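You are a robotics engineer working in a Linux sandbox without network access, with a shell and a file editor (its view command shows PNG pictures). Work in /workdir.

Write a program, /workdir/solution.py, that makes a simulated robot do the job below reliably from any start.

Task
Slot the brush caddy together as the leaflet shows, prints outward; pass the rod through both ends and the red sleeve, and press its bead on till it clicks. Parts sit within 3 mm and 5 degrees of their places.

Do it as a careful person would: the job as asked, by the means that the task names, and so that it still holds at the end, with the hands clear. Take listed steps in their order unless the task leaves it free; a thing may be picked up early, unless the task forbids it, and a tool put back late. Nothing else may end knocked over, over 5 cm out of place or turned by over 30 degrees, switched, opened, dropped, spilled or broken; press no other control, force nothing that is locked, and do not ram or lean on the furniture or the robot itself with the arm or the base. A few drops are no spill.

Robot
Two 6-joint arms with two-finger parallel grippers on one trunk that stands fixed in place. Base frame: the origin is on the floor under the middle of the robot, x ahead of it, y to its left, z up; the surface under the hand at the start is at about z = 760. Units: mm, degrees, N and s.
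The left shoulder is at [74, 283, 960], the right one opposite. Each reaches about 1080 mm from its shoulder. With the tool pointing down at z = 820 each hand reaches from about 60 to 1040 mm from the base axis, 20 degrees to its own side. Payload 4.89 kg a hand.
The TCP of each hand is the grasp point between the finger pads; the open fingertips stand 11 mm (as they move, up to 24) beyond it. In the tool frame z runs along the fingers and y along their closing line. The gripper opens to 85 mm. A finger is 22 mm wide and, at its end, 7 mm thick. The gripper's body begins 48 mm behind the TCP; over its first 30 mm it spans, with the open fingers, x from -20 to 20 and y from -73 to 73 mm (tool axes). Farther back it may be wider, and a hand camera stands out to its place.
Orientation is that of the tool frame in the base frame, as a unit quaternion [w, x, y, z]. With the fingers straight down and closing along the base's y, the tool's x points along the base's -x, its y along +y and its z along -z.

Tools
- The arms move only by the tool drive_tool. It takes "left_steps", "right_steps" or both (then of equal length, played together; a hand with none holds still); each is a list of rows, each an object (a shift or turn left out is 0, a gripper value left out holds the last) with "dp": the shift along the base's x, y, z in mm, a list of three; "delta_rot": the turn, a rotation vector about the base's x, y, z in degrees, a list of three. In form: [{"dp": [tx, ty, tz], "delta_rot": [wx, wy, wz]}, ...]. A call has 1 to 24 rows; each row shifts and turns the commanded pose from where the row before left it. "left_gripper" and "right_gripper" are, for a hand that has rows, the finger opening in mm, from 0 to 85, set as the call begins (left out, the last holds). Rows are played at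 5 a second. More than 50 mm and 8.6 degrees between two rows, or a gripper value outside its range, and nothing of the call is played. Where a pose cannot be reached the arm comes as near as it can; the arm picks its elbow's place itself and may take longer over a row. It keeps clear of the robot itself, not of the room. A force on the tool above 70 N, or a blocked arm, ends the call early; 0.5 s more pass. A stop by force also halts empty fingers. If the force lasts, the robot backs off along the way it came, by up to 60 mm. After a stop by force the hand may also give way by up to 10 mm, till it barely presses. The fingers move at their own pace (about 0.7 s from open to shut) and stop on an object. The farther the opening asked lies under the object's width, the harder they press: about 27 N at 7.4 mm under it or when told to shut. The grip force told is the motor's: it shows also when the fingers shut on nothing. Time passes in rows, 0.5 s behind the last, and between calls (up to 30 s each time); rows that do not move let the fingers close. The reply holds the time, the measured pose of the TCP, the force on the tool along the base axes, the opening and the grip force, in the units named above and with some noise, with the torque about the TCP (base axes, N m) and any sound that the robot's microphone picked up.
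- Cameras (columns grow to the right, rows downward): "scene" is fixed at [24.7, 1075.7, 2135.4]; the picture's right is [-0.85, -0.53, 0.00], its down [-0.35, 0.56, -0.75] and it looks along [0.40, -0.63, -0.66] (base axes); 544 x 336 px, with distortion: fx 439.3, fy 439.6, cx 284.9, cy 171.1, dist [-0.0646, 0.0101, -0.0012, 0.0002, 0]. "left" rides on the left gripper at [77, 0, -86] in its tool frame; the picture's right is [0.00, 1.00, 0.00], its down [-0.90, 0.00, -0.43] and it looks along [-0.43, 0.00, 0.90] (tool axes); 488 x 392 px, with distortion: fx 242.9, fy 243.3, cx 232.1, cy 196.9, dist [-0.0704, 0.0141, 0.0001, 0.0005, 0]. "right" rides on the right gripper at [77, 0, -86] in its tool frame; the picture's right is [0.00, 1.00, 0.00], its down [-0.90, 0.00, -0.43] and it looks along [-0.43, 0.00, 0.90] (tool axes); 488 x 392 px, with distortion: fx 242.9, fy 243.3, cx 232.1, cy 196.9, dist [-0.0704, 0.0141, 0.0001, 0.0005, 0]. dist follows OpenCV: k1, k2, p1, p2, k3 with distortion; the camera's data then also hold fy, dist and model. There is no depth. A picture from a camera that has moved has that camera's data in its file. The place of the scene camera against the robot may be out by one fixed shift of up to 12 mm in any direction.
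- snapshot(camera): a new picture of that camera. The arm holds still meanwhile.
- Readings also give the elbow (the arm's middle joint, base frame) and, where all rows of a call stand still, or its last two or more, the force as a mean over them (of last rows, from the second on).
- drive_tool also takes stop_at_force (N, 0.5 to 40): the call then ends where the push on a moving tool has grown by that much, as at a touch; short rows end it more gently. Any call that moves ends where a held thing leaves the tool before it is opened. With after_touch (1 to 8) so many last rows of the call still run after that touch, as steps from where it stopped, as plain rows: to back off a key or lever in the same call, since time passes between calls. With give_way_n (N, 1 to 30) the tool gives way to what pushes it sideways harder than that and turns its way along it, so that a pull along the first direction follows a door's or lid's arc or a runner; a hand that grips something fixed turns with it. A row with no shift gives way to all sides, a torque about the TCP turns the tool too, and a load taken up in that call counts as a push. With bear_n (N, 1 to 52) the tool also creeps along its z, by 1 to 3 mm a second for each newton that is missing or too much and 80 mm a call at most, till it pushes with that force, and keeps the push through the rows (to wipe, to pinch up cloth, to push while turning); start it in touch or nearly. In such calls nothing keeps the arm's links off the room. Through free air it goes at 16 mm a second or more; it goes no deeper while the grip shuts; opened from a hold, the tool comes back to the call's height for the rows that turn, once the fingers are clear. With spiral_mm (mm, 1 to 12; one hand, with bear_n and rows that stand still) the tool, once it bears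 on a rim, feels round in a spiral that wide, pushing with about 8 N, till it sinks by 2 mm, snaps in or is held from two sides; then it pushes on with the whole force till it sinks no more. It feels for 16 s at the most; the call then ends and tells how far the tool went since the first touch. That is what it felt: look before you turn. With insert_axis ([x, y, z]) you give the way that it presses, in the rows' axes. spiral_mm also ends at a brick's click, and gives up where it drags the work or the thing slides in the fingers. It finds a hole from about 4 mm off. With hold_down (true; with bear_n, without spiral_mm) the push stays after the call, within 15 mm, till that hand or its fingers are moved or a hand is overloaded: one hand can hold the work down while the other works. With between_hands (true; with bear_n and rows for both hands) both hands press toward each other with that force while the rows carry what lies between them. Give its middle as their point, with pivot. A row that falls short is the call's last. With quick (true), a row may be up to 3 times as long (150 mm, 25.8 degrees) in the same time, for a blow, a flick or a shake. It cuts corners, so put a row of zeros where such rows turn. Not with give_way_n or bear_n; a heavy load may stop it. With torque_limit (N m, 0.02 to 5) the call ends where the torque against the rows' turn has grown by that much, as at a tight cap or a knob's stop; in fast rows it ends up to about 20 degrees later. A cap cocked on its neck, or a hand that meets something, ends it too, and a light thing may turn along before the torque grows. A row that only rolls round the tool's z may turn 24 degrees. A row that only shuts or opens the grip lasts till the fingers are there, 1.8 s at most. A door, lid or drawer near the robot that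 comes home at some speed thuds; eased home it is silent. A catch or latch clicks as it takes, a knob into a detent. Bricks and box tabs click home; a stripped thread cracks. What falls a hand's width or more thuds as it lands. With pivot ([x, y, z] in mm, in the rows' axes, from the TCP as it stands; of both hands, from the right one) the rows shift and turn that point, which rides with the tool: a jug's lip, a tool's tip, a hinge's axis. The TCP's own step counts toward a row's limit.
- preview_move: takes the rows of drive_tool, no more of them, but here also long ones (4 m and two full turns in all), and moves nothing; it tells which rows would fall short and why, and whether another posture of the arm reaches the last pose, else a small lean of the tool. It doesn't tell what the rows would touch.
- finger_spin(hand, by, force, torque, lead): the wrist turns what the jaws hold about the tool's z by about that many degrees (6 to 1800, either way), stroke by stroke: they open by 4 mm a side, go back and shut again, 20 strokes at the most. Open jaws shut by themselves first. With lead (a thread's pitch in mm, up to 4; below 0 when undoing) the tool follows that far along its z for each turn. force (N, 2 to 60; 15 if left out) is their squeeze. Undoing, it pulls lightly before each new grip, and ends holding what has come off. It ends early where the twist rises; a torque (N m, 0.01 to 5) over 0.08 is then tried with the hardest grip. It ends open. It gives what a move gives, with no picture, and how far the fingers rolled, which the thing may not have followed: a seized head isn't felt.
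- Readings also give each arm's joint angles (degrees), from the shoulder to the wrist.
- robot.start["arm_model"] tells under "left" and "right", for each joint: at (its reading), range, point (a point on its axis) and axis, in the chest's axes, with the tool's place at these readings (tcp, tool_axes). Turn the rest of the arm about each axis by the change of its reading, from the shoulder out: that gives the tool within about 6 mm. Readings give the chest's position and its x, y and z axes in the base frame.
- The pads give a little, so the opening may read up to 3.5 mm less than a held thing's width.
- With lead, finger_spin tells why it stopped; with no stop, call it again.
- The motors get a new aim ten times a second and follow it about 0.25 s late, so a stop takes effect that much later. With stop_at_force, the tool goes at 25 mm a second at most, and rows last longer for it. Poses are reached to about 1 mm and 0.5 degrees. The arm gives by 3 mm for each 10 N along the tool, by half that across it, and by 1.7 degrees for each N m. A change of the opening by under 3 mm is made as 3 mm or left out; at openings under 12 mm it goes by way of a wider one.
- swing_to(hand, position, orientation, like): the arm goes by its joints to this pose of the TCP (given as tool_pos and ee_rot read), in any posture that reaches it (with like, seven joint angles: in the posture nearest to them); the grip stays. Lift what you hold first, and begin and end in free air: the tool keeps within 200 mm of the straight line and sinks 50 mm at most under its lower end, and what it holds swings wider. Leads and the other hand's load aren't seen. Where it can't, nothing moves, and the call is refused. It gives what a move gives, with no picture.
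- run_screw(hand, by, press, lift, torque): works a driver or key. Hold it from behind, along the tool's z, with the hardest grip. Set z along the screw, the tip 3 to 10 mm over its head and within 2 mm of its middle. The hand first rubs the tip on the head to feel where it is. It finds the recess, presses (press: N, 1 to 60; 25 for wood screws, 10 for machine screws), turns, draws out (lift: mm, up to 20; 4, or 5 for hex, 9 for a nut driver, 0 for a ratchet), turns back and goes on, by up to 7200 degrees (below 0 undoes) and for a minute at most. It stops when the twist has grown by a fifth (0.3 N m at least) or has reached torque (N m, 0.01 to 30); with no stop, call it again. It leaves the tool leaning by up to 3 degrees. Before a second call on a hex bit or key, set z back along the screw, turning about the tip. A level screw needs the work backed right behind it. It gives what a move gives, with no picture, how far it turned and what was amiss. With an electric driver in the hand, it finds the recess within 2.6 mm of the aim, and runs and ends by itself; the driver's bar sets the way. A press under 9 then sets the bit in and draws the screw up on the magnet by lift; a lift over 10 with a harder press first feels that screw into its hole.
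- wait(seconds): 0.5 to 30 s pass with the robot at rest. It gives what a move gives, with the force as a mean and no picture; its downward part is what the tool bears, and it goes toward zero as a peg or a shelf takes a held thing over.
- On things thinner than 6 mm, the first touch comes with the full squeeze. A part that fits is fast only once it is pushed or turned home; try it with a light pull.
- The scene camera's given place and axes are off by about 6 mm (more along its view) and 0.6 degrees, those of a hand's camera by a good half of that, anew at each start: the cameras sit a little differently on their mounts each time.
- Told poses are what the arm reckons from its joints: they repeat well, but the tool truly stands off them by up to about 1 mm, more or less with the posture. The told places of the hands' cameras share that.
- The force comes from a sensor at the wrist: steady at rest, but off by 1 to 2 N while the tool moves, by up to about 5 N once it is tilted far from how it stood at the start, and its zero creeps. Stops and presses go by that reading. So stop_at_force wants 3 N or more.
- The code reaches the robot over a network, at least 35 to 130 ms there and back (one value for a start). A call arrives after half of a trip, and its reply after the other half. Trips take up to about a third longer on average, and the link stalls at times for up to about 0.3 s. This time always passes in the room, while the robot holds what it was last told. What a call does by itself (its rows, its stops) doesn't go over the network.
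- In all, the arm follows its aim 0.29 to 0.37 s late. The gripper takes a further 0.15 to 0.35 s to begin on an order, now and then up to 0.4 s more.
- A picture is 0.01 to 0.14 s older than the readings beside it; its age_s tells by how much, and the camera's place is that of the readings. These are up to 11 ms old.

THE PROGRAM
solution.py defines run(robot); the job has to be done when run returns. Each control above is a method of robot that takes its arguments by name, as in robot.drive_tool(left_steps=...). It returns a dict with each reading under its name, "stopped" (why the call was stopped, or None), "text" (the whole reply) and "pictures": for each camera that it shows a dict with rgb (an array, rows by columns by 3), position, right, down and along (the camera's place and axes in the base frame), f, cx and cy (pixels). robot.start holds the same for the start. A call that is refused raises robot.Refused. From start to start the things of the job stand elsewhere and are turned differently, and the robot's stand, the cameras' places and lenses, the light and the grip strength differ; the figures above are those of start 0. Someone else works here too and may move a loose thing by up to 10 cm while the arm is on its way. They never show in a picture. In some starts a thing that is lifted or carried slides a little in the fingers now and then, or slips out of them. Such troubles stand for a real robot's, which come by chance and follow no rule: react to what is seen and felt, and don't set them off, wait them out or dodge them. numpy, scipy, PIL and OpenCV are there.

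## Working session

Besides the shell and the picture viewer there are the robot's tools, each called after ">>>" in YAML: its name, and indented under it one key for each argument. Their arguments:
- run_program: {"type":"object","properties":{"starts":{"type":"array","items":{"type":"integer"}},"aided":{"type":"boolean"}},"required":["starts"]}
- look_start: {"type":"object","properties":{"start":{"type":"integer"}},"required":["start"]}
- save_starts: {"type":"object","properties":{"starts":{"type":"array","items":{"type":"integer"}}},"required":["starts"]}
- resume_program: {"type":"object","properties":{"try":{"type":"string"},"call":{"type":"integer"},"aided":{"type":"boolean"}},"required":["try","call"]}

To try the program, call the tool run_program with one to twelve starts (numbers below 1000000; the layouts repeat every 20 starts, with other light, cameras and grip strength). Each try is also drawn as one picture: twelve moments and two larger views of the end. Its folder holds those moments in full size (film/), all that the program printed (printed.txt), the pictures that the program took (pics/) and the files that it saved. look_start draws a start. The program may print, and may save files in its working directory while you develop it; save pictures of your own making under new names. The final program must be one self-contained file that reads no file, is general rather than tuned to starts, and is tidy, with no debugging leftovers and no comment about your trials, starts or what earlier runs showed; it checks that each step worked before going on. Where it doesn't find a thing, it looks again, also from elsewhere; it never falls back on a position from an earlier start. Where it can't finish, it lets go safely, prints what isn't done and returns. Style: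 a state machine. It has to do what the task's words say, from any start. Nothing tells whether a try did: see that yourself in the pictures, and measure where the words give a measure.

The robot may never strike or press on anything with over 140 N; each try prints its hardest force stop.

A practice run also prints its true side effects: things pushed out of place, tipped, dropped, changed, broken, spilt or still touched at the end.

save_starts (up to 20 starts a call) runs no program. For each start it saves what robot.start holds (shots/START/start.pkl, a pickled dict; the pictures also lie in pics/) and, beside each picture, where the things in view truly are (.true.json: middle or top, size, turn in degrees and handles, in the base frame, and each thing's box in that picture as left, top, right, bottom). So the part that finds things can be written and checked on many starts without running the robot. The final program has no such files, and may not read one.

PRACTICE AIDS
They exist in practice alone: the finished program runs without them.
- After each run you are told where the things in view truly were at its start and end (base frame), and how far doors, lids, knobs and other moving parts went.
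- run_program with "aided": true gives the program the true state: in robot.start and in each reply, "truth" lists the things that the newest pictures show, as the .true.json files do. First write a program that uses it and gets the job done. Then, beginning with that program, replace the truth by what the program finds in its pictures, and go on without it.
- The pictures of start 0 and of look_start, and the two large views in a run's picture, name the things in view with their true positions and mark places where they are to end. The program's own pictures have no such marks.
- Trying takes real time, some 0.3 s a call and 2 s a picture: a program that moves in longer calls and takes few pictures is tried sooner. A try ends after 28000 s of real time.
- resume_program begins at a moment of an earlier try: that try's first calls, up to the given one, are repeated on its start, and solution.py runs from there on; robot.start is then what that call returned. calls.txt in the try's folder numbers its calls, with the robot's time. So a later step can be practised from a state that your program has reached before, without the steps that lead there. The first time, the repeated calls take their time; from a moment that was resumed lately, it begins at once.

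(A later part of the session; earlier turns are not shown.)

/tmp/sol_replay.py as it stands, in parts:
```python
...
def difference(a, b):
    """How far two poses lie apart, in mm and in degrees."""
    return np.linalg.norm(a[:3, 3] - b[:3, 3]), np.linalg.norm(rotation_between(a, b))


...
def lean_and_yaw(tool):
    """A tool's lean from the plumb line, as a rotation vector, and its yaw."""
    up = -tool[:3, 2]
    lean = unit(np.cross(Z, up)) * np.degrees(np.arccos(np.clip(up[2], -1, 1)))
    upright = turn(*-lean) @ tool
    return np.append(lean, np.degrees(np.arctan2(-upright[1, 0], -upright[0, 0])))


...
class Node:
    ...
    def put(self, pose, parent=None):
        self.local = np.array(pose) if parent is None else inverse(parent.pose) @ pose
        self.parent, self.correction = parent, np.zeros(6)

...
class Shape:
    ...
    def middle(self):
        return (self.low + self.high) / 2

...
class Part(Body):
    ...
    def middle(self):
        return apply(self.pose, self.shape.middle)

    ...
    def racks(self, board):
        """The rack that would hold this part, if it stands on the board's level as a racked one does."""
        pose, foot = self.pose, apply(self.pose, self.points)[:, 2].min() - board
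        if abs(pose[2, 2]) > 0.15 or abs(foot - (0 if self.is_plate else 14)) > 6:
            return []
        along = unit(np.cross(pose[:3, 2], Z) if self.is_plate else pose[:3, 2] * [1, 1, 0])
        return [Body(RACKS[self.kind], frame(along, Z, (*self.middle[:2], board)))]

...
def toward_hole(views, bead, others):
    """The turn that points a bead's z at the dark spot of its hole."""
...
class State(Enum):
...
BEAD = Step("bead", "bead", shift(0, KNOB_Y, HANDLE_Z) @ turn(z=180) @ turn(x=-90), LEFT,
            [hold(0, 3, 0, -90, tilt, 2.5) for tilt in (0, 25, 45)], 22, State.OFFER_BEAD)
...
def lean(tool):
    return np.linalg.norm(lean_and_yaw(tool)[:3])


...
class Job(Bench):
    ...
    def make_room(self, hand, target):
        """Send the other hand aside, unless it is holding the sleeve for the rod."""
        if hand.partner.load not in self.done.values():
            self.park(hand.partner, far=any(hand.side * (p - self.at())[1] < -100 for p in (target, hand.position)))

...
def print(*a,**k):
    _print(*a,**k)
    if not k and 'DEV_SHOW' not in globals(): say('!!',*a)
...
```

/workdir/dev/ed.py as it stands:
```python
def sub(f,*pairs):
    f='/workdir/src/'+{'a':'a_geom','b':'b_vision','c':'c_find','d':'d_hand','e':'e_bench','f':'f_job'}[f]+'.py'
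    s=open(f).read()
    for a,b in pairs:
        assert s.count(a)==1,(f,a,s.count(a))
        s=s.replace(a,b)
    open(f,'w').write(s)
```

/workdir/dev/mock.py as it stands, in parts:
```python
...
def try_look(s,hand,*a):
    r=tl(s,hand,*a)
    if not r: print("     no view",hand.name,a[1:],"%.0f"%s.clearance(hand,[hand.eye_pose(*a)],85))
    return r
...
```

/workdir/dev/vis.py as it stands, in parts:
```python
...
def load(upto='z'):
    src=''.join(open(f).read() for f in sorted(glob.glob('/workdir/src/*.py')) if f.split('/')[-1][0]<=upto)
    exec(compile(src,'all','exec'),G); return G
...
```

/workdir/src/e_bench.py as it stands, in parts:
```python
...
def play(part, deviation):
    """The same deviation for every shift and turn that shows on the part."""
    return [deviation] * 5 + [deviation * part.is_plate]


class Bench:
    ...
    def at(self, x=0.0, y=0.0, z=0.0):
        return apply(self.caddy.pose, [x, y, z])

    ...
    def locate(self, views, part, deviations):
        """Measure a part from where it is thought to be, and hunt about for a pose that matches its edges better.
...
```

```bash
cd /workdir && ls runs | tail -20; cat dev/build.py dev/hook.py dev/x_drop.py dev/replay.py; ls dev
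```

```text
013_start7
013_start8
013_start9
014_start1
014_start12
014_start16
014_start3
014_start5
014_start8
015_start0
015_start17
016_start0
016_start17
017_start1
017_start19
017_start2
017_start9
018_start19
019_start19
020_start19
import sys,glob,pickle,base64,zlib,os
# [EXTRA=file] build.py [final | dev [RUN CALL [ENTRY]]]
def source(): return ''.join(open(f).read() for f in sorted(glob.glob('/workdir/src/*.py')))
def dev(state='',call=0,entry='',extra=''):
    return source()+'\nDEV_STATE=%r\nDEV_CALL=%d\nDEV_ENTRY=%r\nDEV_EXTRA=%r\n'%(state,call,entry,extra)+open('/workdir/dev/hook.py').read()+extra
if __name__=='__main__':
    a=sys.argv[1:]; extra=open(os.environ['EXTRA']).read() if os.environ.get('EXTRA') else ''
    if a and a[0]=='final': s=source()
    elif len(a)>1:
        d=glob.glob('/workdir/runs/%s*'%a[1])[0]; st=(pickle.load(open(d+'/states.pkl','rb')) if os.path.exists(d+'/states.pkl') else pickle.load(open(d+'/rec.pkl','rb'))['states'])[int(a[2])]
        s=dev(base64.b64encode(zlib.compress(st)).decode(),int(a[2]),a[3] if len(a)>3 else '',extra)
    else: s=dev(extra=extra)
    compile(s,'solution.py','exec'); open('/workdir/solution.py','w').write(s); print(len(s.splitlines()),'lines')

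# ---- development hook
import pickle as _pk, time as _tm, io as _io, sys as _sys, base64 as _b64, traceback as _tb, zlib as _zl
np.set_printoptions(precision=2,suppress=True,linewidth=200)
_logf=[]
def say(*a): print(*a,file=_sys.stdout if 'DEV_SHOW' in globals() else (_logf or _logf.append(open('log.txt','w',buffering=1)) or _logf)[0])
_print=print
def print(*a,**k):
    _print(*a,**k)
    if not k and 'DEV_SHOW' not in globals(): say('!!',*a)
class _Rec:
    def __init__(s,robot):
        s._r=robot; s.start=robot.start; s.Refused=robot.Refused; s.log=[('start',{},robot.start)]; s.n=0; s.t=0
    def __getattr__(s,name):
        def call(**kw):
            s.n+=1
            try: r=getattr(s._r,name)(**kw)
            except s.Refused as e:
                s.log.append((name,kw,str(e))); raise
            s.log.append((name,kw,r)); s.t=r.get('time',s.t)
            if r.get('stopped') and 'as much as was asked' not in r['stopped']: say('   #%d stopped: %s'%(s.n,r['stopped']))
            if 'fall short' in r['text']: say('   #%d %s'%(s.n,r['text'][:150]))
            for k in r:
                if 'sound' in k or 'heard' in k: say('   #%d %s: %s'%(s.n,k,r[k]))
            return r
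        return call
class _P(_pk.Pickler):
    def persistent_id(s,o):
        if isinstance(o,_Rec): return 'robot'
        if isinstance(o,type) and globals().get(o.__name__) is o and o.__module__==__name__: return 'g:'+o.__name__
        if isinstance(o,Shape):
            for k,v in SHAPES.items():
                if v is o: return 's:'+k
            for k,v in RACKS.items():
                if v is o: return 'r:'+k
            if o is BOARD: return 'g:BOARD'
        if isinstance(o,Step): return 'p:'+o.name
class _U(_pk.Unpickler):
    def persistent_load(s,p):
        if p=='robot': return s.robot
        if p[0]=='g': return globals()[p[2:]]
        if p[0]=='s': return SHAPES[p[2:]]
        if p[0]=='r': return RACKS[p[2:]]
        if p[0]=='p': return [x for x in STEPS if x.name==p[2:]][0]
def _delta(a,b,n):
    m=shift(*n.shape.middle) if isinstance(n,Part) else np.eye(4)
    d=inverse(a@m)@b@m
    return 'd%s r%s'%(d[:3,3].round(1),Rotation.from_matrix(d[:3,:3]).as_rotvec(degrees=True).round(1))
_measure=Bench.measure
def _m(self,views,subjects,*a,**k):
    before={n:n.relative for n in subjects}
    f=_measure(self,views,subjects,*a,**k)
    out=['%s %s %s'%(getattr(n,'kind','node'),_delta(before[n],n.relative,n),' '.join('%.2f/%d'%support(f,n,v) for v in views[:4]) if isinstance(n,Part) else '') for n in subjects]
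    _m.k=getattr(_m,'k',0)+1
    if not getattr(_m,'quiet',0): say('   M%d #%d'%(_m.k,self.robot.n),'\n      '.join(out),'| floor %.2f/%d'%support(f,self.floor))
    else: sh,ln=support(f,list(subjects)[0]); _m.best.append((sh*ln+5)/(ln+10)); _m.trail.append('M%d %s'%(_m.k,' '.join('%.2f/%d'%support(f,n,v) for n in subjects for v in views[:3])))
    if 'DEV_SHOW' in globals(): DEV_SHOW(_m.k,views,f,self)
    return f
Bench.measure=_m
_locate=Bench.locate
def _l(self,views,part,*a,**k):
    b=part.relative; _m.quiet=1; _m.trail=[]; _m.best=[0]
    try: _locate(self,views,part,*a,**k)
    finally:
        _m.quiet=0; t=_m.trail
        say('   L #%d %s %s %.2f  (%s)'%(self.robot.n,part.kind,_delta(b,part.relative,part),max(_m.best),' | '.join(t if len(t)<5 else t[:2]+['..%d..'%len(t)]+t[-1:])))
Bench.locate=_l
_find=Finder.find;_test=Finder.test
def _t(self,*a):
    r=_test(self,*a); _t.log.append(r[0]); return r
def _f(self,kind,*a):
    _t.log=[]; p=_find(self,kind,*a)
    say('   F',kind,' '.join('%.2f'%x for x in _t.log),*((apply(inverse(self.caddy),p.middle).round(1),'y',p.pose[:3,1],'z',p.pose[:3,2]) if p else ('NONE',)))
    if 'DEV_FOUND' in globals(): DEV_FOUND(self,kind,p)
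    return p
Finder.find=_f;Finder.test=_t
_feel=Hand.feel
def _fe(self,way,force,*a,**k):
    r=_feel(self,way,force,*a,**k); say('   feel #%d %s %s %gN left %.1f F%s'%(self.robot.n,self.name,np.round(way,1),force,r,self.force)); return r
Hand.feel=_fe
def _wrap(name):
    f=getattr(Job,name)
    def g(self):
        r=self.robot
        if name!='choose': say('[%s] %s #%d t=%.0f cpu=%.0f'%(name,self.step.name,r.n,r.t,_tm.process_time()))
        try:
            b=_io.BytesIO();_P(b).dump((name,dict(self.__dict__),RNG.bit_generator.state));r.states[r.n]=r.states.get(r.n) or b.getvalue()
        except Exception as e: print('nopickle',e)
        return f(self)
    setattr(Job,name,g)
for _s in State:
    if _s is not State.END: _wrap(_s.name.lower())
def run(robot):
    r=_Rec(robot); r.states=globals()['_states']={}
    try:
        job,state=Job.__new__(Job) if DEV_STATE else Job(r),State.FIND_FLOOR
        if DEV_STATE:
            u=_U(_io.BytesIO(_zl.decompress(_b64.b64decode(DEV_STATE))));u.robot=r;name,d,RNG.bit_generator.state=u.load();r.n=DEV_CALL
            job.__dict__.update(d); state=State[(DEV_ENTRY or name).upper()]
        job.work(state)
    except Exception: print(_tb.format_exc())
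    finally:
        print('END #%d t=%.0f cpu=%.0f'%(r.n,r.t,_tm.process_time()))
        if 'DEV_SHOW' not in globals(): _pk.dump(dict(log=r.log,states=r.states,state=DEV_STATE,call=DEV_CALL,entry=DEV_ENTRY,extra=DEV_EXTRA),open('rec.pkl','wb'))

# ---- forced drops
DROP_P=0.0;DROP_R=1.0
_drive0=Hand.drive; _take0=Hand.take; _D=dict(rng=None,seen=set())
def _take(self,part):
    handed=self.partner.load is part
    _take0(self,part); self.drop=None
    if _D['rng'] is None: _D['rng']=np.random.default_rng(int(abs(self.position).sum()*1000)+self.robot.n)
    rng=_D['rng']; key=(part.kind,_D['job'].step.name)
    if not handed and key not in _D['seen']:
        _D['seen'].add(key)
        if rng.random()<(DROP_P if part.is_plate else DROP_R): self.drop=[int(rng.random()>0.25),rng.uniform(0.2,1.0)]
def _drive(self,*goals,stride=30.0,**options):
    if self.load and getattr(self,'drop',None) and not options and difference(self.aim,goals[-1])[0]>30:
        if self.drop[0]==0:
            poses=self.through(goals,10.0); k=max(1,int(len(poses)*self.drop[1])); self.drop=None
            _drive0(self,*poses[:k][::-1][::2][::-1],stride=stride)
            print('DROP',self.load.kind,apply(inverse(_D['job'].caddy.pose),self.load.middle).round(0),'#%d'%self.robot.n)
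            self.robot.drive_tool(**{self.name+'_steps':[{}]*2,self.name+'_gripper':min(85,self.gap+14)})
            _drive0(self,self.aim,**{self.name+'_gripper':0}); _drive0(self,self.aim); _drive0(self,self.aim)
            return _drive0(self,*goals,stride=stride)
        self.drop[0]-=1
    return _drive0(self,*goals,stride=stride,**options)
Hand.take=_take; Hand.drive=_drive
_work0=Job.work
def _work(self,*a):
    _D['job']=self; return _work0(self,*a)
Job.work=_work
import sys,glob,pickle,numpy as np,base64,zlib
sys.path.insert(0,'/workdir/dev'); import build,vis
# replay.py RUN [from=CALL] [show=k,k] [stop=k] [crop=..] [sc=..]
o=dict(a.split('=') for a in sys.argv[2:]); run=glob.glob('/workdir/runs/%s*'%sys.argv[1])[0]
R=pickle.load(open(run+'/rec.pkl','rb')); log=R['log']; state,call,entry=R['state'],R['call'],R['entry']
if 'from' in o:
    n=int(o['from']); log=[log[0]]+log[1+n-call:]; call=n; entry=''; state=base64.b64encode(zlib.compress(R['states'][n])).decode()
class Done(BaseException): pass
class Robot:
    class Refused(Exception): pass
    start=log[0][2]; i=0
    def __getattr__(s,name):
        def f(**kw):
            s.i+=1
            if s.i>=len(log) or log[s.i][0]!=name: print('replay diverges at',s.i+call,name); raise Done
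            if isinstance(log[s.i][2],str): raise s.Refused(log[s.i][2])
            return log[s.i][2]
        return f
G=vis.G; G['__name__']='sol'; ims=[]; show=[int(k) for k in o.get('show','').split(',') if k]
def DEV_SHOW(k,views,found,job):
    if k in show:
        for v in views: ims.append(vis.overlay(v,found,sc=float(o.get('sc',2)),crop=int(o.get('crop',0)),gain=float(o.get('gain',1.2))))
    G['last']=(views,found,job)
    if k>=int(o.get('stop',max(show) if show else 1e9)): raise Done
G['DEV_SHOW']=DEV_SHOW
open('/tmp/sol_replay.py','w').write(build.dev(state,call,entry,R.get('extra','')))
exec(compile(build.dev(state,call,entry,R.get('extra','')),'/tmp/sol_replay.py','exec'),G)
if 'pre' in o: exec(open(o['pre']).read(),G)
try: G['run'](Robot())
except Done: pass
if ims: vis.sheet(ims,int(o.get('cols',2)))
if 'post' in o: exec(open(o['post']).read(),G)
if 'save' in o: pickle.dump(G['_states'],open(run+'/states.pkl','wb'))
aim.py
arm.py
base.py
build.py
calls.py
det.py
detview.py
e6.py
ed.py
hook.py
mock.py
mont.py
pics.py
rect.py
replay.py
shares.py
tri.py
vis.py
x_drop.py
```

```bash
cd /workdir && grep -n "" runs/020_start19/log.txt | cut -c1-220 | sed -n 1,200p | grep -v "M[0-9]* #" | tail -60; cat dev/calls.py | head -30
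```

```text
24:   L #535 rod d[-0.3  0.1  0.6] r[ 0.6 -0.  -0. ] 0.82  (M25 0.82/385 0.98/19 | M26 0.82/385 0.98/19)
25:   L #538 rod d[-0.  -0.3  0. ] r[ 0.2  0.  -0. ] 0.86  (M27 0.86/382 0.98/14 | M28 0.86/382 0.98/14)
26:   feel #540 right [ 0.1 30.   0. ] 4N left 0.2 F[ 0.8 -0.3 -0.6]
27:   feel #541 right [ 0.2 70.   0.1] 6N left 0.5 F[ 0.8 -0.2 -0.5]
28:[push_rod] rod #543 t=841 cpu=34
29:   L #548 rod d[-0.3  1.  -0.9] r[ 2.3 -0.6 -0. ] 0.93  (M29 0.26/31 0.94/286 | M30 0.84/26 0.96/274)
30:   L #548 sleeve d[-0.   0.2 -0. ] r[0.5 0.  0. ] 0.80  (M31 0.93/138 0.70/158 | M32 0.93/140 0.71/158)
31:   feel #553 right [ -0.  -0. -45.] 10N left 0.1 F[ 0.5  0.4 -0.5]
32:   feel #555 right [  0.3 100.7   0.1] 4N left 0.1 F[ 0.4 -0.3  0.1]
33:[check_rod] rod #558 t=872 cpu=37
34:   L #566 rod d[-0.2  0.2 -0.4] r[ 0.3 -0.2  0. ] 0.83  (M33 0.80/56 0.89/90 | M34 0.78/56 0.91/88)
35:   L #566 sleeve d[1.2 0.9 0.6] r[ 0.1 -0.2  0. ] 0.95  (M35 0.95/279 0.96/263 | M36 0.95/279 0.96/263)
36:[pick] bead #566 t=883 cpu=41
37:   L #572 bead d[-0.2 -0.3  0.9] r[0.  0.1 0. ] 0.91  (M37 0.95/104 | M38 0.95/106)
38:   feel #574 left [ -0.   0. -50.] 6N left -0.1 F[0.6 0.2 1.4]
39:[offer_bead] bead #577 t=903 cpu=41
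40:!! DROP bead [-14. 145. 109.] #579
41:   #580 heard: thud
42:!! Setback in OFFER_BEAD (bead): the bead slipped out of the left hand
43:[search] bead #581 t=908 cpu=42
44:   F bead 0.63 0.62 [-11.9 183.6  -2.7] y [ 0.07 -0.66 -0.74] z [-1.   -0.07 -0.03]
45:[pick] bead #634 t=979 cpu=50
46:   L #641 bead d[-0.8 -1.7 -2.6] r[2.5 7.3 0. ] 0.67  (M39 0.62/107 | M40 0.63/108 | ..16.. | M54 0.64/105)
47:   feel #644 left [  0.  -0. -50.] 6N left 15.5 F[ 0.9 -0.2  2.1]
48:!! Setback in PICK (bead): the bead has something in the fingers' way
49:[search] bead #645 t=1014 cpu=55
50:   F bead 0.66 0.62 [-10.9 183.7  -1.6] y [-0.04  0.79  0.62] z [-1.   -0.06  0.01]
51:[pick] bead #699 t=1088 cpu=64
52:   #703 left hand would fall short: row 7 (row 7: joint 6 at its end (1 is at the shoulder); short by 31.0 mm and 2.0 degrees; another posture of the arm reac
53:   #704 left hand would fall short: row 7, 8, 9 (row 7: joint 6 at its end (1 is at the shoulder); short by 41.0 mm and 1.0 degrees; another posture of the ar
54:   #705 left hand would fall short: row 6, 7, 8 (row 6: joint 6 at its end (1 is at the shoulder); short by 12.0 mm and 11.0 degrees; another posture of the a
55:   #706 left hand would fall short: row 7, 8, 9, 10 (row 7: joint 6 at its end (1 is at the shoulder); short by 4.0 mm and 4.0 degrees; another posture of the
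56:!! Setback in PICK (bead): the bead lies where the fingers cannot get at it
57:[search] bead #706 t=1099 cpu=66
58:   F bead 0.67 0.61 [-11.2 183.7  -1.7] y [ 0.03 -0.55  0.83] z [-1.    0.01  0.04]
59:[pick] bead #759 t=1171 cpu=74
60:   #763 left hand would fall short: row 8 (row 8: joint 6 at its end (1 is at the shoulder); short by 31.0 mm and 2.0 degrees; another posture of the arm reac
61:   #764 left hand would fall short: row 7, 8, 9, 10 (row 7: joint 6 at its end (1 is at the shoulder); short by 12.0 mm and 9.0 degrees; another posture of th
62:   L #768 bead d[-0.3  0.3 -1.5] r[ 7.2 -0.5 -0. ] 0.71  (M55 0.67/98 | M56 0.68/104 | M57 0.73/105)
63:   feel #770 left [  0.  -12.9 -48.3] 6N left 27.0 F[1.2 0.3 2.6]
64:!! Setback in PICK (bead): the bead has something in the fingers' way
65:[search] bead #771 t=1194 cpu=76
66:   F bead 0.64 0.59 [-11.3 183.7  -1.9] y [ 0.06 -0.8   0.6 ] z [-1.   -0.06  0.02]
67:[pick] bead #825 t=1269 cpu=85
68:   #829 left hand would fall short: row 5, 6, 7 (row 5: joint 6 at its end (1 is at the shoulder); short by 3.0 mm and 3.0 degrees; another posture of the arm
69:   #830 left hand would fall short: row 7, 8, 9 (row 7: joint 6 at its end (1 is at the shoulder); short by 52.0 mm and 1.0 degrees; another posture of the ar
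70:   #831 left hand would fall short: row 6, 7, 8 (row 6: joint 6 at its end (1 is at the shoulder); short by 12.0 mm and 11.0 degrees; another posture of the a
71:   #832 left hand would fall short: row 7, 8, 9, 10 (row 7: joint 6 at its end (1 is at the shoulder); short by 6.0 mm and 5.0 degrees; another posture of the
72:!! Setback in PICK (bead): the bead lies where the fingers cannot get at it
73:[search] bead #832 t=1280 cpu=87
74:   F bead 0.60 0.64 [-11.  183.7  -1.4] y [ 0.07 -0.99 -0.11] z [-1.   -0.07 -0.02]
75:[pick] bead #885 t=1351 cpu=95
76:   #889 left hand would fall short: row 7 (row 7: joint 6 at its end (1 is at the shoulder); short by 31.0 mm and 2.0 degrees; another posture of the arm reac
77:   #890 left hand would fall short: row 7, 8, 9 (row 7: joint 6 at its end (1 is at the shoulder); short by 31.0 mm and 1.0 degrees; another posture of the ar
78:   #891 left hand would fall short: row 6, 7, 8 (row 6: joint 6 at its end (1 is at the shoulder); short by 11.0 mm and 10.0 degrees; another posture of the a
79:   #892 left hand would fall short: row 7, 8, 9, 10 (row 7: joint 6 at its end (1 is at the shoulder); short by 4.0 mm and 4.0 degrees; another posture of the
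80:!! Setback in PICK (bead): the bead lies where the fingers cannot get at it
81:[leave] bead #892 t=1361 cpu=97
82:!! Not done: bead
83:!! END #892 t=1361 cpu=97
import sys,glob,pickle,numpy as np
np.set_printoptions(precision=1,suppress=True,linewidth=200)
R=pickle.load(open(glob.glob('/workdir/runs/%s*'%sys.argv[1])[0]+'/rec.pkl','rb'));a,b=int(sys.argv[2]),int(sys.argv[3])
for i,(n,kw,r) in enumerate(R['log']):
    i+=R['call']
    if not a<=i<=b or n=='start': continue
    if isinstance(r,str): print(i,n,'REFUSED',r);continue
    if n in('snapshot','preview_move'):
        if len(sys.argv)>4: print(i,n,kw.get('camera',''),r['text'][:300] if n!='snapshot' else '')
        continue
    for h in('left','right'):
        if h+'_steps' in kw or n=='wait':
            st=kw.get(h+'_steps',[])
            print(i,h[0],len(st),np.sum([s['dp'] for s in st],0),{k:v for k,v in kw.items() if 'steps' not in k},'t',r['time'],r[h+'_tool_pos'],'F',r[h+'_wrist_force'],'gap',r[h+'_finger_gap'],r[h+'_finger_force'],(r['stopped'] or '')[:60])
    if len(sys.argv)>4 and sys.argv[4]=='t': print(r['text'])
```

```bash
cd /workdir && grep -h "F bead" runs/01[4-7]*/log.txt | cut -c1-150; grep -h "L #.* bead" runs/01[4-7]*/log.txt | cut -c1-170; cat dev/ed.py dev/pics.py; cat dev/mock.py
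```

```text
   F bead 0.72 [-55.4 201.9  12.5] y [ 0.59 -0.    0.81] z [-0.03 -1.    0.02]
   F bead 0.76 [-54.7 202.   12.5] y [0.72 0.06 0.69] z [ 0.01 -1.    0.08]
   F bead 0.74 [-55.2 201.6  12.4] y [0.97 0.   0.24] z [-0.01 -1.    0.05]
   F bead 0.75 [-55.3 201.3  12.4] y [-0.97 -0.01 -0.26] z [-0.01 -1.    0.06]
   F bead 0.78 [-55.  201.8  12.4] y [-0.79  0.02  0.62] z [-0.02 -1.    0.02]
   F bead 0.78 [-54.8 201.8  12.8] y [ 0.12 -0.05 -0.99] z [-0.01 -1.    0.05]
   L #418 bead d[-0.2 -0.3  0.6] r[ 0.2  0.  -0. ] 0.81  (M92 0.82/113 | M93 0.83/110)
   L #429 bead d[-0.6 -0.8  0.5] r[-1.7  0.2 -0. ] 0.87  (M94 0.89/82 0.86/37 | M95 0.91/85 0.87/37)
   L #432 bead d[ 0.1 -0.1  0.1] r[ 0.9 -0.  -0. ] 0.84  (M97 0.86/85 0.91/24 | M98 0.87/82 0.89/26)
   L #449 bead d[-0.   0.1 -0.2] r[ 0.2 -0.1  0. ] 0.86  (M100 0.87/82 0.88/40 | M101 0.90/85 0.88/40)
   L #452 bead d[0.1 0.1 0.1] r[ 2.1 -0.1  0. ] 0.84  (M103 0.86/82 0.84/24 | M104 0.88/82 0.85/29)
   L #405 bead d[ 0.5 -0.5  0.7] r[0.1 0.2 0. ] 0.89  (M88 0.92/108 | M89 0.92/106)
   L #416 bead d[ 0.3 -0.5 -1. ] r[-1.7 -0.1  0. ] 0.90  (M90 0.96/81 0.89/45 | M91 0.91/80 0.88/30)
   L #419 bead d[0.  0.1 0.2] r[-1.1  0.  -0. ] 0.91  (M93 0.96/80 0.91/28 | M94 0.96/83 0.90/28)
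   L #706 bead d[-0.1 -0.1  0.5] r[0.2 0.1 0. ] 0.86  (M100 0.88/111 | M101 0.90/111)
   L #717 bead d[-0.7 -1.3 -0.2] r[-2.5  0.4 -0. ] 0.89  (M102 0.88/84 0.83/36 | M103 0.95/81 0.86/38)
   L #720 bead d[ 0.1 -0.1 -0. ] r[ 0.1 -0.  -0. ] 0.87  (M105 0.91/81 0.90/22 | M106 0.92/84 0.84/22)
def sub(f,*pairs):
    f='/workdir/src/'+{'a':'a_geom','b':'b_vision','c':'c_find','d':'d_hand','e':'e_bench','f':'f_job'}[f]+'.py'
    s=open(f).read()
    for a,b in pairs:
        assert s.count(a)==1,(f,a,s.count(a))
        s=s.replace(a,b)
    open(f,'w').write(s)
import sys,glob,pickle,numpy as np,cv2
sys.path.insert(0,'/workdir/dev'); from vis import sheet
# pics.py RUN first last [scale cols]
R=pickle.load(open(glob.glob('/workdir/runs/%s*'%sys.argv[1])[0]+'/rec.pkl','rb'));a,b=int(sys.argv[2]),int(sys.argv[3]);sc=float(sys.argv[4]) if len(sys.argv)>4 else 1;ims=[]
for i,(n,kw,r) in enumerate(R['log']):
    if n=='snapshot' and a<=i+R['call']<=b:
        im=cv2.resize(np.ascontiguousarray(r['pictures'][kw['camera']]['rgb'][::-1,::-1]),None,fx=sc,fy=sc,interpolation=cv2.INTER_CUBIC);cv2.putText(im,'%d %s'%(i+R['call'],kw['camera']),(4,14),0,.5,(255,255,0));ims.append(im)
sheet(ims,int(sys.argv[5]) if len(sys.argv)>5 else 4)
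# kinematic mock: mock.py FX FY [python statements]
import sys,pickle,time; sys.path.insert(0,'/workdir/dev')
import vis; G=vis.load('z'); globals().update(G)
np.set_printoptions(precision=0,suppress=True,linewidth=200)
S=pickle.load(open('/workdir/shots/0/start.pkl','rb')); c=np.array([float(sys.argv[1]),float(sys.argv[2]),812]); P=frame(-Y,Z)
world=[Part(k,shift(c[0]+p[0],c[1]+p[1],p[2])@P) for k,p in [('end',(20,205,811)),('end',(80,205,811)),('long',(5,-260,811)),('side',(55,-260,800)),('side',(105,-260,800)),('short',(-40,340,800)),('short',(15,340,800)),('short',(70,340,800))]]
world+=[Part('sleeve',shift(c[0]-48,c[1]-260,825)@turn(x=-90)),Part('rod',shift(c[0]-100.5,c[1]-349,826)@turn(x=-90)),Part('bead',shift(c[0]-55,c[1]+202,825)@turn(x=90))]
class R:
    class Refused(Exception): pass
    start=S; n=0; width=0; both=0
    def __init__(s): s.T={h:shift(*S[h+'_tool_pos'])@attitude() for h in('left','right')}; s.gap=dict(left=85,right=85)
    def drive_tool(s,**k):
        s.n+=1; r=dict(stopped=None,text='')
        for h in s.T:
            assert len(k.get(h+'_steps',[]))<=24
            for row in k.get(h+'_steps',[]):
                assert np.linalg.norm(row['dp'])<=50 and np.linalg.norm(row['delta_rot'])<=8.6,row
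                p=s.T[h][:3,3]; s.T[h]=shift(*p+row['dp'])@turn(*row['delta_rot'])@shift(*-p)@s.T[h]
            if h+'_gripper' in k: assert 0<=k[h+'_gripper']<=85; s.gap[h]=k[h+'_gripper'] or s.width
            q=Rotation.from_matrix(s.T[h][:3,:3]).as_quat()
            r.update({h+'_tool_pos':s.T[h][:3,3].tolist(),h+'_ee_rot':[q[3],*q[:3]],h+'_finger_gap':s.gap[h],h+'_wrist_force':[0,0,0]})
        if 'left_steps' in k and 'right_steps' in k: s.both+=1; r['text']='snap'*(s.both>3)
        return r
    def preview_move(s,**k): return {}
robot=R()
class V:
    def __init__(s,h): s.tool=h.tool
Hand.look=lambda h:V(h); G['floor_pose']=lambda v:shift(*c); G['floor_tint']=lambda *a:0; G['support']=lambda *a:(.9,100)
Bench.measure=lambda *a:[]; Bench.locate=lambda *a:None
class F:
    def __init__(s,*a): pass
    def find(s,kind,l):
        p=next((p for p in world if p.kind==kind),None); p and world.remove(p); return p
G['Finder']=F
tg=Bench.try_grip
def try_grip(s,hand,part,grasp,width):
    robot.width=width; r=tg(s,hand,part,grasp,width); robot.width=0
    if r: print('     grip',hand.name,width,lean_and_yaw(hand.aim),hand.position-c)
    return r
Bench.try_grip=try_grip
tl=Bench.try_look
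def try_look(s,hand,*a):
    r=tl(s,hand,*a)
    if not r: print("     no view",hand.name,a[1:],"%.0f"%s.clearance(hand,[hand.eye_pose(*a)],85))
    return r
Bench.try_look=try_look
def wrap(n):
    f=getattr(Job,n)
    def g(s):
        t=time.process_time();r=f(s)
        if n!='choose' and VERB: print('%-14s %-20s calls %d cpu %.1f'%(n,s.step.name,robot.n,time.process_time()-t))
        return r
    setattr(Job,n,g)
VERB=1
for s in State:
    if s is not State.END: wrap(s.name.lower())
for a in sys.argv[3:]: exec(a)
job=Job(robot); job.work()
```

```bash
cd /workdir && cat > /tmp/e1.py <<'E'
from ed import sub
sub('f',
('''            if first:
                self.racks += [rack for part in found for rack in part.racks(self.at(z=BOARD_LEVEL)[2])]
            if not self.missing:
                return State.CHOOSE
        print("Not found: " + ", ".join(self.missing))
        return State.LEAVE
''','''            if first:
                self.racks += [rack for part in found for rack in part.racks(self.board_top)]
            if not self.missing:
                return State.CHOOSE
        print("Not found: " + ", ".join(self.missing))
        return State.LEAVE

    def find_hole(self):
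        """Look closely, from all sides, at a bead that is off its rack, to tell which way its hole points."""
        bead = self.part
        self.make_room(self.left, bead.middle)
        views = [self.try_look(self.left, bead.middle, yaw, 25, 180) for yaw in (-80, 0, 80, 160)]
        views = [view for view in views if view]
        if views:
            bead.put(bead.pose @ toward_hole(views, bead, [part for part in self.parts if part is not bead]))
            self.locate(views, bead, play(bead, 3))
        return State.PICK
'''),
('''    CHOOSE = auto()
''','''    FIND_HOLE = auto()
    CHOOSE = auto()
'''),
('''        board = self.at(z=BOARD_LEVEL)[2]
        self.part = min(free, key=lambda part: (part.parent is None, len(part.racks(board)), part.middle[0]))
        if self.part.parent is None:
            return State.PICK
''','''        self.part = min(free, key=lambda part: (part.parent is None, len(part.racks(self.board_top)), part.middle[0]))
        if self.part.parent is None:
            return State.FIND_HOLE if step is BEAD and not self.part.racks(self.board_top) else State.PICK
'''),
('''            yield from ((hand, *ways[i]) for i in np.argsort(np.round(costs), kind="stable") if lean(tools[i]) < 60)
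''','''            yield from ((hand, *ways[i]) for i in np.argsort(np.round(costs), kind="stable") if within_range(tools[i]))
'''),
('''def awkwardness(hand, tool):''','''def within_range(tool):
    return lean(tool) < 60 and abs(lean_and_yaw(tool)[3]) < 168


def awkwardness(hand, tool):'''))
sub('e',
('''    @property
    def missing(self):''','''    @property
    def board_top(self):
        return self.at(z=BOARD_LEVEL)[2]

    @property
    def missing(self):'''),
('''ground = self.at(z=BOARD_LEVEL)[2] + (''','''ground = self.board_top + ('''))
sub('d',('difference(self.tool.local, self.aim)[0] > 10','max(difference(self.tool.local, self.aim)) > 10'))
E
PYTHONPATH=dev python /tmp/e1.py && OMP_NUM_THREADS=1 python dev/mock.py 520 -80 VERB=0 | tail -15; python dev/calls.py 020 768 772; python dev/calls.py 020 769 769 t; python dev/build.py dev 020_start19 581
```

```text
     grip left 6.0 [-38.  -0.   0. -90.] [ 70. 369.  51.]
     no view right (60, 30, 230) -11
     no view right (40, 30, 230) -22
     no view right (90, 30, 230) 14
     no view right (60, 30, 230) -14
     no view right (40, 30, 230) -22
     no view right (90, 30, 230) 10
     grip left 22 [-25.   0.   0. -90.] [ -48. -225.   23.]
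     grip right 10 [30.  0. -0. 90.] [-101. -285.   24.]
     grip left 22 [ -0.   0.   0. -90.] [-55. 205.  34.]
     no view right (10, 45, 200) 14
     no view right (20, 35, 220) 15
     no view right (10, 40, 250) 0
     no view right (10, 40, 300) 16
The caddy is together.
769 l 1 [ 3.8 -0.4 -1.1] {} t 1191.0 [515.5, 121.4, 877.7] F [0.9, 0.1, 0.4] gap 42.1 0.1 
770 l 11 [  0.  -12.9 -48.3] {'stop_at_force': 6} t 1193.0 [516.2, 116.0, 855.5] F [1.2, 0.3, 2.6] gap 42.1 0.1 stopped in row 7 (left hand): the force on the tool changed 
771 l 3 [ 0.   5.9 22.2] {} t 1194.2 [515.9, 121.0, 877.5] F [0.8, 0.6, 0.6] gap 42.1 0.0 
769 l 1 [ 3.8 -0.4 -1.1] {} t 1191.0 [515.5, 121.4, 877.7] F [0.9, 0.1, 0.4] gap 42.1 0.1 
time: 1191.0
left_tool_pos: [515.5, 121.4, 877.7]
left_ee_rot: [0.146, 0.968, -0.197, -0.055]
left_wrist_force: [0.9, 0.1, 0.4]
left_moment: [0.0, 0.15, -0.01]
left_finger_gap: 42.1
left_finger_force: 0.1
left_joint angles: [11.3, 17.4, 0.0, 111.5, 122.3, 73.3, 167.3]
left_elbow: [183.1, 387.8, 1366.0]
right_tool_pos: [499.1, -379.1, 1073.4]
right_ee_rot: [-0.001, 0.0, 1.0, 0.001]
right_wrist_force: [0.3, -0.4, 0.2]
right_moment: [0.08, 0.07, 0.0]
right_finger_gap: 85.3
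right_finger_force: 0.0
right_joint angles: [-12.4, -8.9, 0.0, 108.3, 99.2, 89.9, -12.5]
right_elbow: [-2.9, -398.9, 1380.1]
left joints allow a turn about the tool's z of: [340.0, 0.0]
chest position: [0.2, -0.1, 960.1]
chest axes: [[1.0, 0.0, 0.0001], [0.0, 1.0, 0.0], [-0.0001, 0.0, 1.0]]
1892 lines
```

```bash
cd /workdir && python dev/calls.py 020 642 647 t | grep -v "^right_\|chest\|elbow\|moment\|finger_\|wrist_force\|^time" | cut -c1-330; python - <<'E'
import pickle,numpy as np
R=pickle.load(open('/workdir/runs/020_start19/rec.pkl','rb'))
for i,(n,kw,r) in enumerate(R['log']):
    i+=R['call']
    if 642<=i<=652 and n=='drive_tool':
        for h in ('left','right'):
            if h+'_steps' in kw: print(i,h,len(kw[h+'_steps']),np.sum([s['dp'] for s in kw[h+'_steps']],0).round(1),np.sum([s['delta_rot'] for s in kw[h+'_steps']],0).round(1),r[h+'_tool_pos'],r[h+'_ee_rot'],[k for k in r if k not in ('text',) and not k.startswith(('left_','right_'))])
E
```

```text
642 l 24 [ 1.9 -0.5  0.9] {} t 1005.6 [511.5, 103.5, 881.5] F [0.5, 0.0, 1.3] gap 42.4 0.0 
left_tool_pos: [511.5, 103.5, 881.5]
left_ee_rot: [0.004, -0.108, 0.994, 0.0]
left_joint angles: [21.1, 17.2, 0.0, 111.1, 128.9, 90.2, 33.4]
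left joints allow a turn about the tool's z of: [200.0, -140.0]
643 l 21 [ 1.7 -0.4  0.7] {} t 1010.1 [513.9, 103.3, 882.3] F [0.6, -0.3, 1.0] gap 42.4 0.2 
left_tool_pos: [513.9, 103.3, 882.3]
left_ee_rot: [0.0, 0.976, -0.22, -0.003]
left_joint angles: [20.9, 17.6, 0.0, 110.2, 127.5, 89.9, 175.5]
left hand out of reach, approached as far as the arm can: row 19 (row 19: joint 6 at its end (1 is at the shoulder); short by 1.0 mm and 7.0 degrees)
left joints allow a turn about the tool's z of: [350.0, 0.0]
644 l 10 [  0.   0. -50.] {'stop_at_force': 6} t 1012.5 [514.0, 103.3, 847.9] F [0.9, -0.2, 2.1] gap 42.4 0.5 stopped in row 9 (left hand): the force on the tool changed 
left_tool_pos: [514.0, 103.3, 847.9]
left_ee_rot: [-0.001, 0.975, -0.221, -0.003]
left_joint angles: [20.9, 20.8, 0.0, 112.0, 132.6, 90.0, 175.4]
left joints allow a turn about the tool's z of: [350.0, 0.0]
stopped in row 9 (left hand): the force on the tool changed by as much as was asked; the commanded pose now lies on the row's line, as far along as the tool got
645 l 5 [ 0.   0.  34.5] {} t 1014.1 [513.9, 103.6, 881.9] F [0.8, -0.2, 1.1] gap 42.4 0.0 
left_tool_pos: [513.9, 103.6, 881.9]
left_ee_rot: [0.0, 0.975, -0.221, -0.003]
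left_joint angles: [20.8, 17.6, 0.0, 110.3, 127.6, 89.9, 175.4]
left joints allow a turn about the tool's z of: [350.0, 0.0]
646 preview_move  every row is in reach
647 l 24 [  25.  -138.5  157.1] {} t 1019.9 [538.8, -34.2, 1039.3] F [1.2, -0.3, 0.8] gap 42.4 0.0 
left_tool_pos: [538.8, -34.2, 1039.3]
left_ee_rot: [-0.169, -0.157, 0.973, 0.025]
left_joint angles: [28.3, 31.5, 0.0, 62.3, 76.3, 80.7, 45.1]
left joints allow a turn about the tool's z of: [220.0, -130.0]
642 left 24 [ 1.9 -0.5  0.9] [ -3.8   0.9 188.1] [511.5, 103.5, 881.5] [0.004, -0.108, 0.994, 0.0] ['stopped', 'time', "left joints allow a turn about the tool's z of", 'chest position', 'chest axes', 'pictures']
643 left 21 [ 1.7 -0.4  0.7] [  0.4   0.9 164.6] [513.9, 103.3, 882.3] [0.0, 0.976, -0.22, -0.003] ['stopped', 'time', 'left hand out of reach, approached as far as the arm can', "left joints allow a turn about the tool's z of", 'chest position', 'chest axes', 'pictures']
644 left 10 [  0.   0. -50.] [0. 0. 0.] [514.0, 103.3, 847.9] [-0.001, 0.975, -0.221, -0.003] ['stopped', 'time', "left joints allow a turn about the tool's z of", 'chest position', 'chest axes', 'stopped in row 9 (left hand)', 'pictures']
645 left 5 [ 0.   0.  34.5] [0. 0. 0.] [513.9, 103.6, 881.9] [0.0, 0.975, -0.221, -0.003] ['stopped', 'time', "left joints allow a turn about the tool's z of", 'chest position', 'chest axes', 'pictures']
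647 left 24 [  25.  -138.5  157.1] [ -23.8   18.8 -133.4] [538.8, -34.2, 1039.3] [-0.169, -0.157, 0.973, 0.025] ['stopped', 'time', "left joints allow a turn about the tool's z of", 'chest position', 'chest axes', 'pictures']
648 left 7 [  7.5 -41.6  11.1] [-15.4   5.5 -37.8] [546.2, -76.4, 1050.6] [-0.214, 0.189, 0.957, -0.039] ['stopped', 'time', "left joints allow a turn about the tool's z of", 'chest position', 'chest axes', 'pictures']
649 left 1 [0. 0. 0.] [0. 0. 0.] [546.2, -76.3, 1050.6] [-0.214, 0.189, 0.957, -0.039] ['stopped', 'time', "left joints allow a turn about the tool's z of", 'chest position', 'chest axes', 'pictures']
652 left 8 [-169.3   -0.3  -47.5] [  0. -45.   0.] [376.7, -76.2, 1003.3] [0.17, 0.192, 0.966, 0.032] ['stopped', 'time', "left joints allow a turn about the tool's z of", 'chest position', 'chest axes', 'pictures']
```

```bash
cd /workdir && python - <<'E'
import pickle,glob
for f in sorted(glob.glob('runs/01[2-9]*/rec.pkl')):
    R=pickle.load(open(f,'rb'))
    for i,(n,kw,r) in enumerate(R['log']):
        if isinstance(r,dict):
            for l in r['text'].split('\n'):
                if 'out of reach' in l: print(f,i+R['call'],l[:200])
E
cat > /tmp/e1.py <<'E'
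from ed import sub
sub('d',('''        elif reply["stopped"]:
''','''        elif reply["stopped"] or f"{self.name} hand out of reach" in reply["text"]:
'''),('max(difference(self.tool.local, self.aim)) > 10','max(difference(self.tool.local, goals[-1])) > 10'))
E
PYTHONPATH=dev python /tmp/e1.py; sed -i "s/            if 'fall short' in r\['text'\]/            if 'out of reach' in r['text']: say('   #%d OUT OF REACH'%s.n)\n&/" dev/hook.py; python dev/build.py dev 020_start19 581
```

```text
1893 lines
```

>>> resume_program:
  try: "020_start19"
  call: 581

```text
start 19: the program ran to its end; ended at 1484 s after 377 calls; force stops 0; side effects: none; picture: runs/021_start19/film.png
truly, at the start (base frame, mm): berry end panel middle [600.0, 125.0, 878.0], turned -90.0 degrees; berry end panel middle [540.0, 125.0, 878.0], turned -90.0 degrees; long divider middle [525.0, -340.0, 833.0], turned -90.0 degrees; flower side panel middle [625.0, -340.0, 832.0], turned -90.0 degrees; flower side panel middle [575.0, -340.0, 832.0], turned -90.0 degrees; short divider middle [590.0, 260.0, 828.0], turned -90.0 degrees; short divider middle [535.0, 260.0, 828.0], turned -90.0 degrees; short divider middle [480.0, 260.0, 828.0], turned -90.0 degrees; handle sleeve middle [472.0, -340.0, 825.0], turned 5.0 degrees; handle rod middle [419.0, -336.0, 827.0], turned -180.0 degrees; handle bead middle [465.0, 122.0, 825.0], turned 91.0 degrees; drying box door middle [851.0, -326.0, 887.0], turned to 0.0 degrees (shut 0.0, open 110.0); drying box knob middle [844.0, -504.0, 840.0], turned to -35.0 degrees (shut -35.0, open 35.0); leaflet middle [980.0, -365.0, 1133.0], turned -90.0 degrees; drying box plug middle [770.0, -698.0, 920.0], turned -180.0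 degrees; caddy floor middle [520.0, -80.0, 806.0], turned -90.0 degrees
truly, at the end (base frame, mm): berry end panel middle [520.0, -164.0, 879.0], turned 0.0 degrees; berry end panel middle [520.0, 5.0, 879.0], turned 180.0 degrees; long divider middle [520.0, -80.0, 834.0], turned -90.0 degrees; flower side panel middle [565.0, -80.0, 844.0], turned 90.0 degrees; flower side panel middle [475.0, -80.0, 844.0], turned -90.0 degrees; short divider middle [520.0, -121.0, 840.0], turned 0.0 degrees; short divider middle [520.0, -79.0, 840.0], turned 0.0 degrees; short divider middle [520.0, -38.0, 840.0], turned 0.0 degrees; handle sleeve middle [520.0, -79.0, 938.0], turned 126.0 degrees; handle rod middle [520.0, -87.0, 939.0], turned 180.0 degrees; handle bead middle [508.0, 104.0, 811.0], turned -1.0 degrees; drying box door middle [851.0, -326.0, 887.0], turned to 0.0 degrees (shut 0.0, open 110.0); caddy floor middle [520.0, -80.0, 806.0], turned -90.0 degrees; mixing cup middle [782.0, 258.0, 795.0], turned -90.0 degrees; caddy work board middle [520.0, -80.0, 793.0], turned -90.0 degrees; paint cup middle [770.0, 350.0, 790.0], turned -90.0 degrees
truly, parts that move: drying box door turns from 0 (shut) to 110 (open) degrees: 0 at the start, 0 to 0 on the way, 0 at the end; drying box knob turns from -35 (shut) to 35 (open) degrees: -35 at the start, -35 to -35 on the way, -35 at the end
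Setback in PICK (bead): the bead lies where the fingers cannot get at it
Setback in PICK (bead): the bead lies where the fingers cannot get at it
Setback in PICK (bead): the bead lies where the fingers cannot get at it
Setback in FIND_HOLE (bead): the bead is not to be seen where it should be
Setback in FIND_HOLE (bead): the bead is not to be seen where it should be
Not done: bead
END #958 t=1484 cpu=88
```

```bash
cd /workdir && cut -c1-200 runs/021_start19/log.txt | head -40; python dev/pics.py 021 634 655 2 2
```

```text
[search] bead #581 t=0 cpu=1
   F bead 0.63 0.79 [-12.4 183.   -1.2] y [ 0.93 -0.06 -0.36] z [0.07 1.   0.03]
[find_hole] bead #634 t=979 cpu=10
   L #645 bead d[0.6 0.  0.3] r[ 3.1 -7.3  0. ] 0.75  (M1 0.72/103 0.89/123 0.61/120 | M2 0.73/103 0.90/123 0.64/116)
[pick] bead #645 t=1000 cpu=13
!! Setback in PICK (bead): the bead lies where the fingers cannot get at it
[search] bead #645 t=1000 cpu=13
   F bead 0.63 0.79 [-12.1 183.3  -0.9] y [-0.62 -0.    0.79] z [0.04 1.   0.03]
[find_hole] bead #698 t=1073 cpu=22
   L #709 bead d[ 0.2 -0.4  0.1] r[-1.5 -5.   0. ] 0.78  (M3 0.72/103 0.93/120 0.66/120 | M4 0.74/105 0.92/121 0.69/118)
[pick] bead #709 t=1094 cpu=24
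!! Setback in PICK (bead): the bead lies where the fingers cannot get at it
[search] bead #709 t=1094 cpu=24
   F bead 0.52 0.52 NONE
   F bead 0.58 0.58 [-11.9 184.5  -2.5] y [ 0.22 -0.54 -0.81] z [ 0.9  -0.22  0.39]
[find_hole] bead #816 t=1245 cpu=41
   L #827 bead d[-2.1  1.1 -0.2] r[ 6.8 20.5 -0. ] 0.75  (M5 0.55/91 0.70/116 0.48/114 | M6 0.72/103 0.90/121 0.63/116)
[pick] bead #827 t=1266 cpu=43
!! Setback in PICK (bead): the bead lies where the fingers cannot get at it
[search] bead #827 t=1266 cpu=44
   F bead 0.67 0.67 [-11.4 184.2  -2.6] y [ 0.04 -0.55 -0.84] z [-1.   -0.03 -0.02]
[find_hole] bead #880 t=1340 cpu=52
   L #891 bead d[-0.1  2.2 -0.5] r[11.9 -4.6  0. ] 0.47  (M7 0.39/100 0.44/105 0.49/116 | M8 0.44/95 0.49/102 0.46/120 | ..16.. | M22 0.28/104 0.11/110 0.10/132)
!! Setback in FIND_HOLE (bead): the bead is not to be seen where it should be
[search] bead #891 t=1360 cpu=65
   F bead 0.58 0.61 [-12.6 183.9  -1.5] y [ 0.22 -0.05 -0.97] z [ 0.97 -0.02  0.22]
[find_hole] bead #944 t=1443 cpu=73
   L #955 bead d[ 1.3 -0.8 -0.5] r[-0.4 -3.  -0. ] 0.51  (M23 0.48/121 0.56/116 0.47/104 | M24 0.46/127 0.55/117 0.49/104 | ..16.. | M38 0.46/119 0.55/116 0.45/104)
!! Setback in FIND_HOLE (bead): the bead is not to be seen where it should be
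[leave] bead #955 t=1463 cpu=87
!! Not done: bead
!! END #958 t=1484 cpu=88
```

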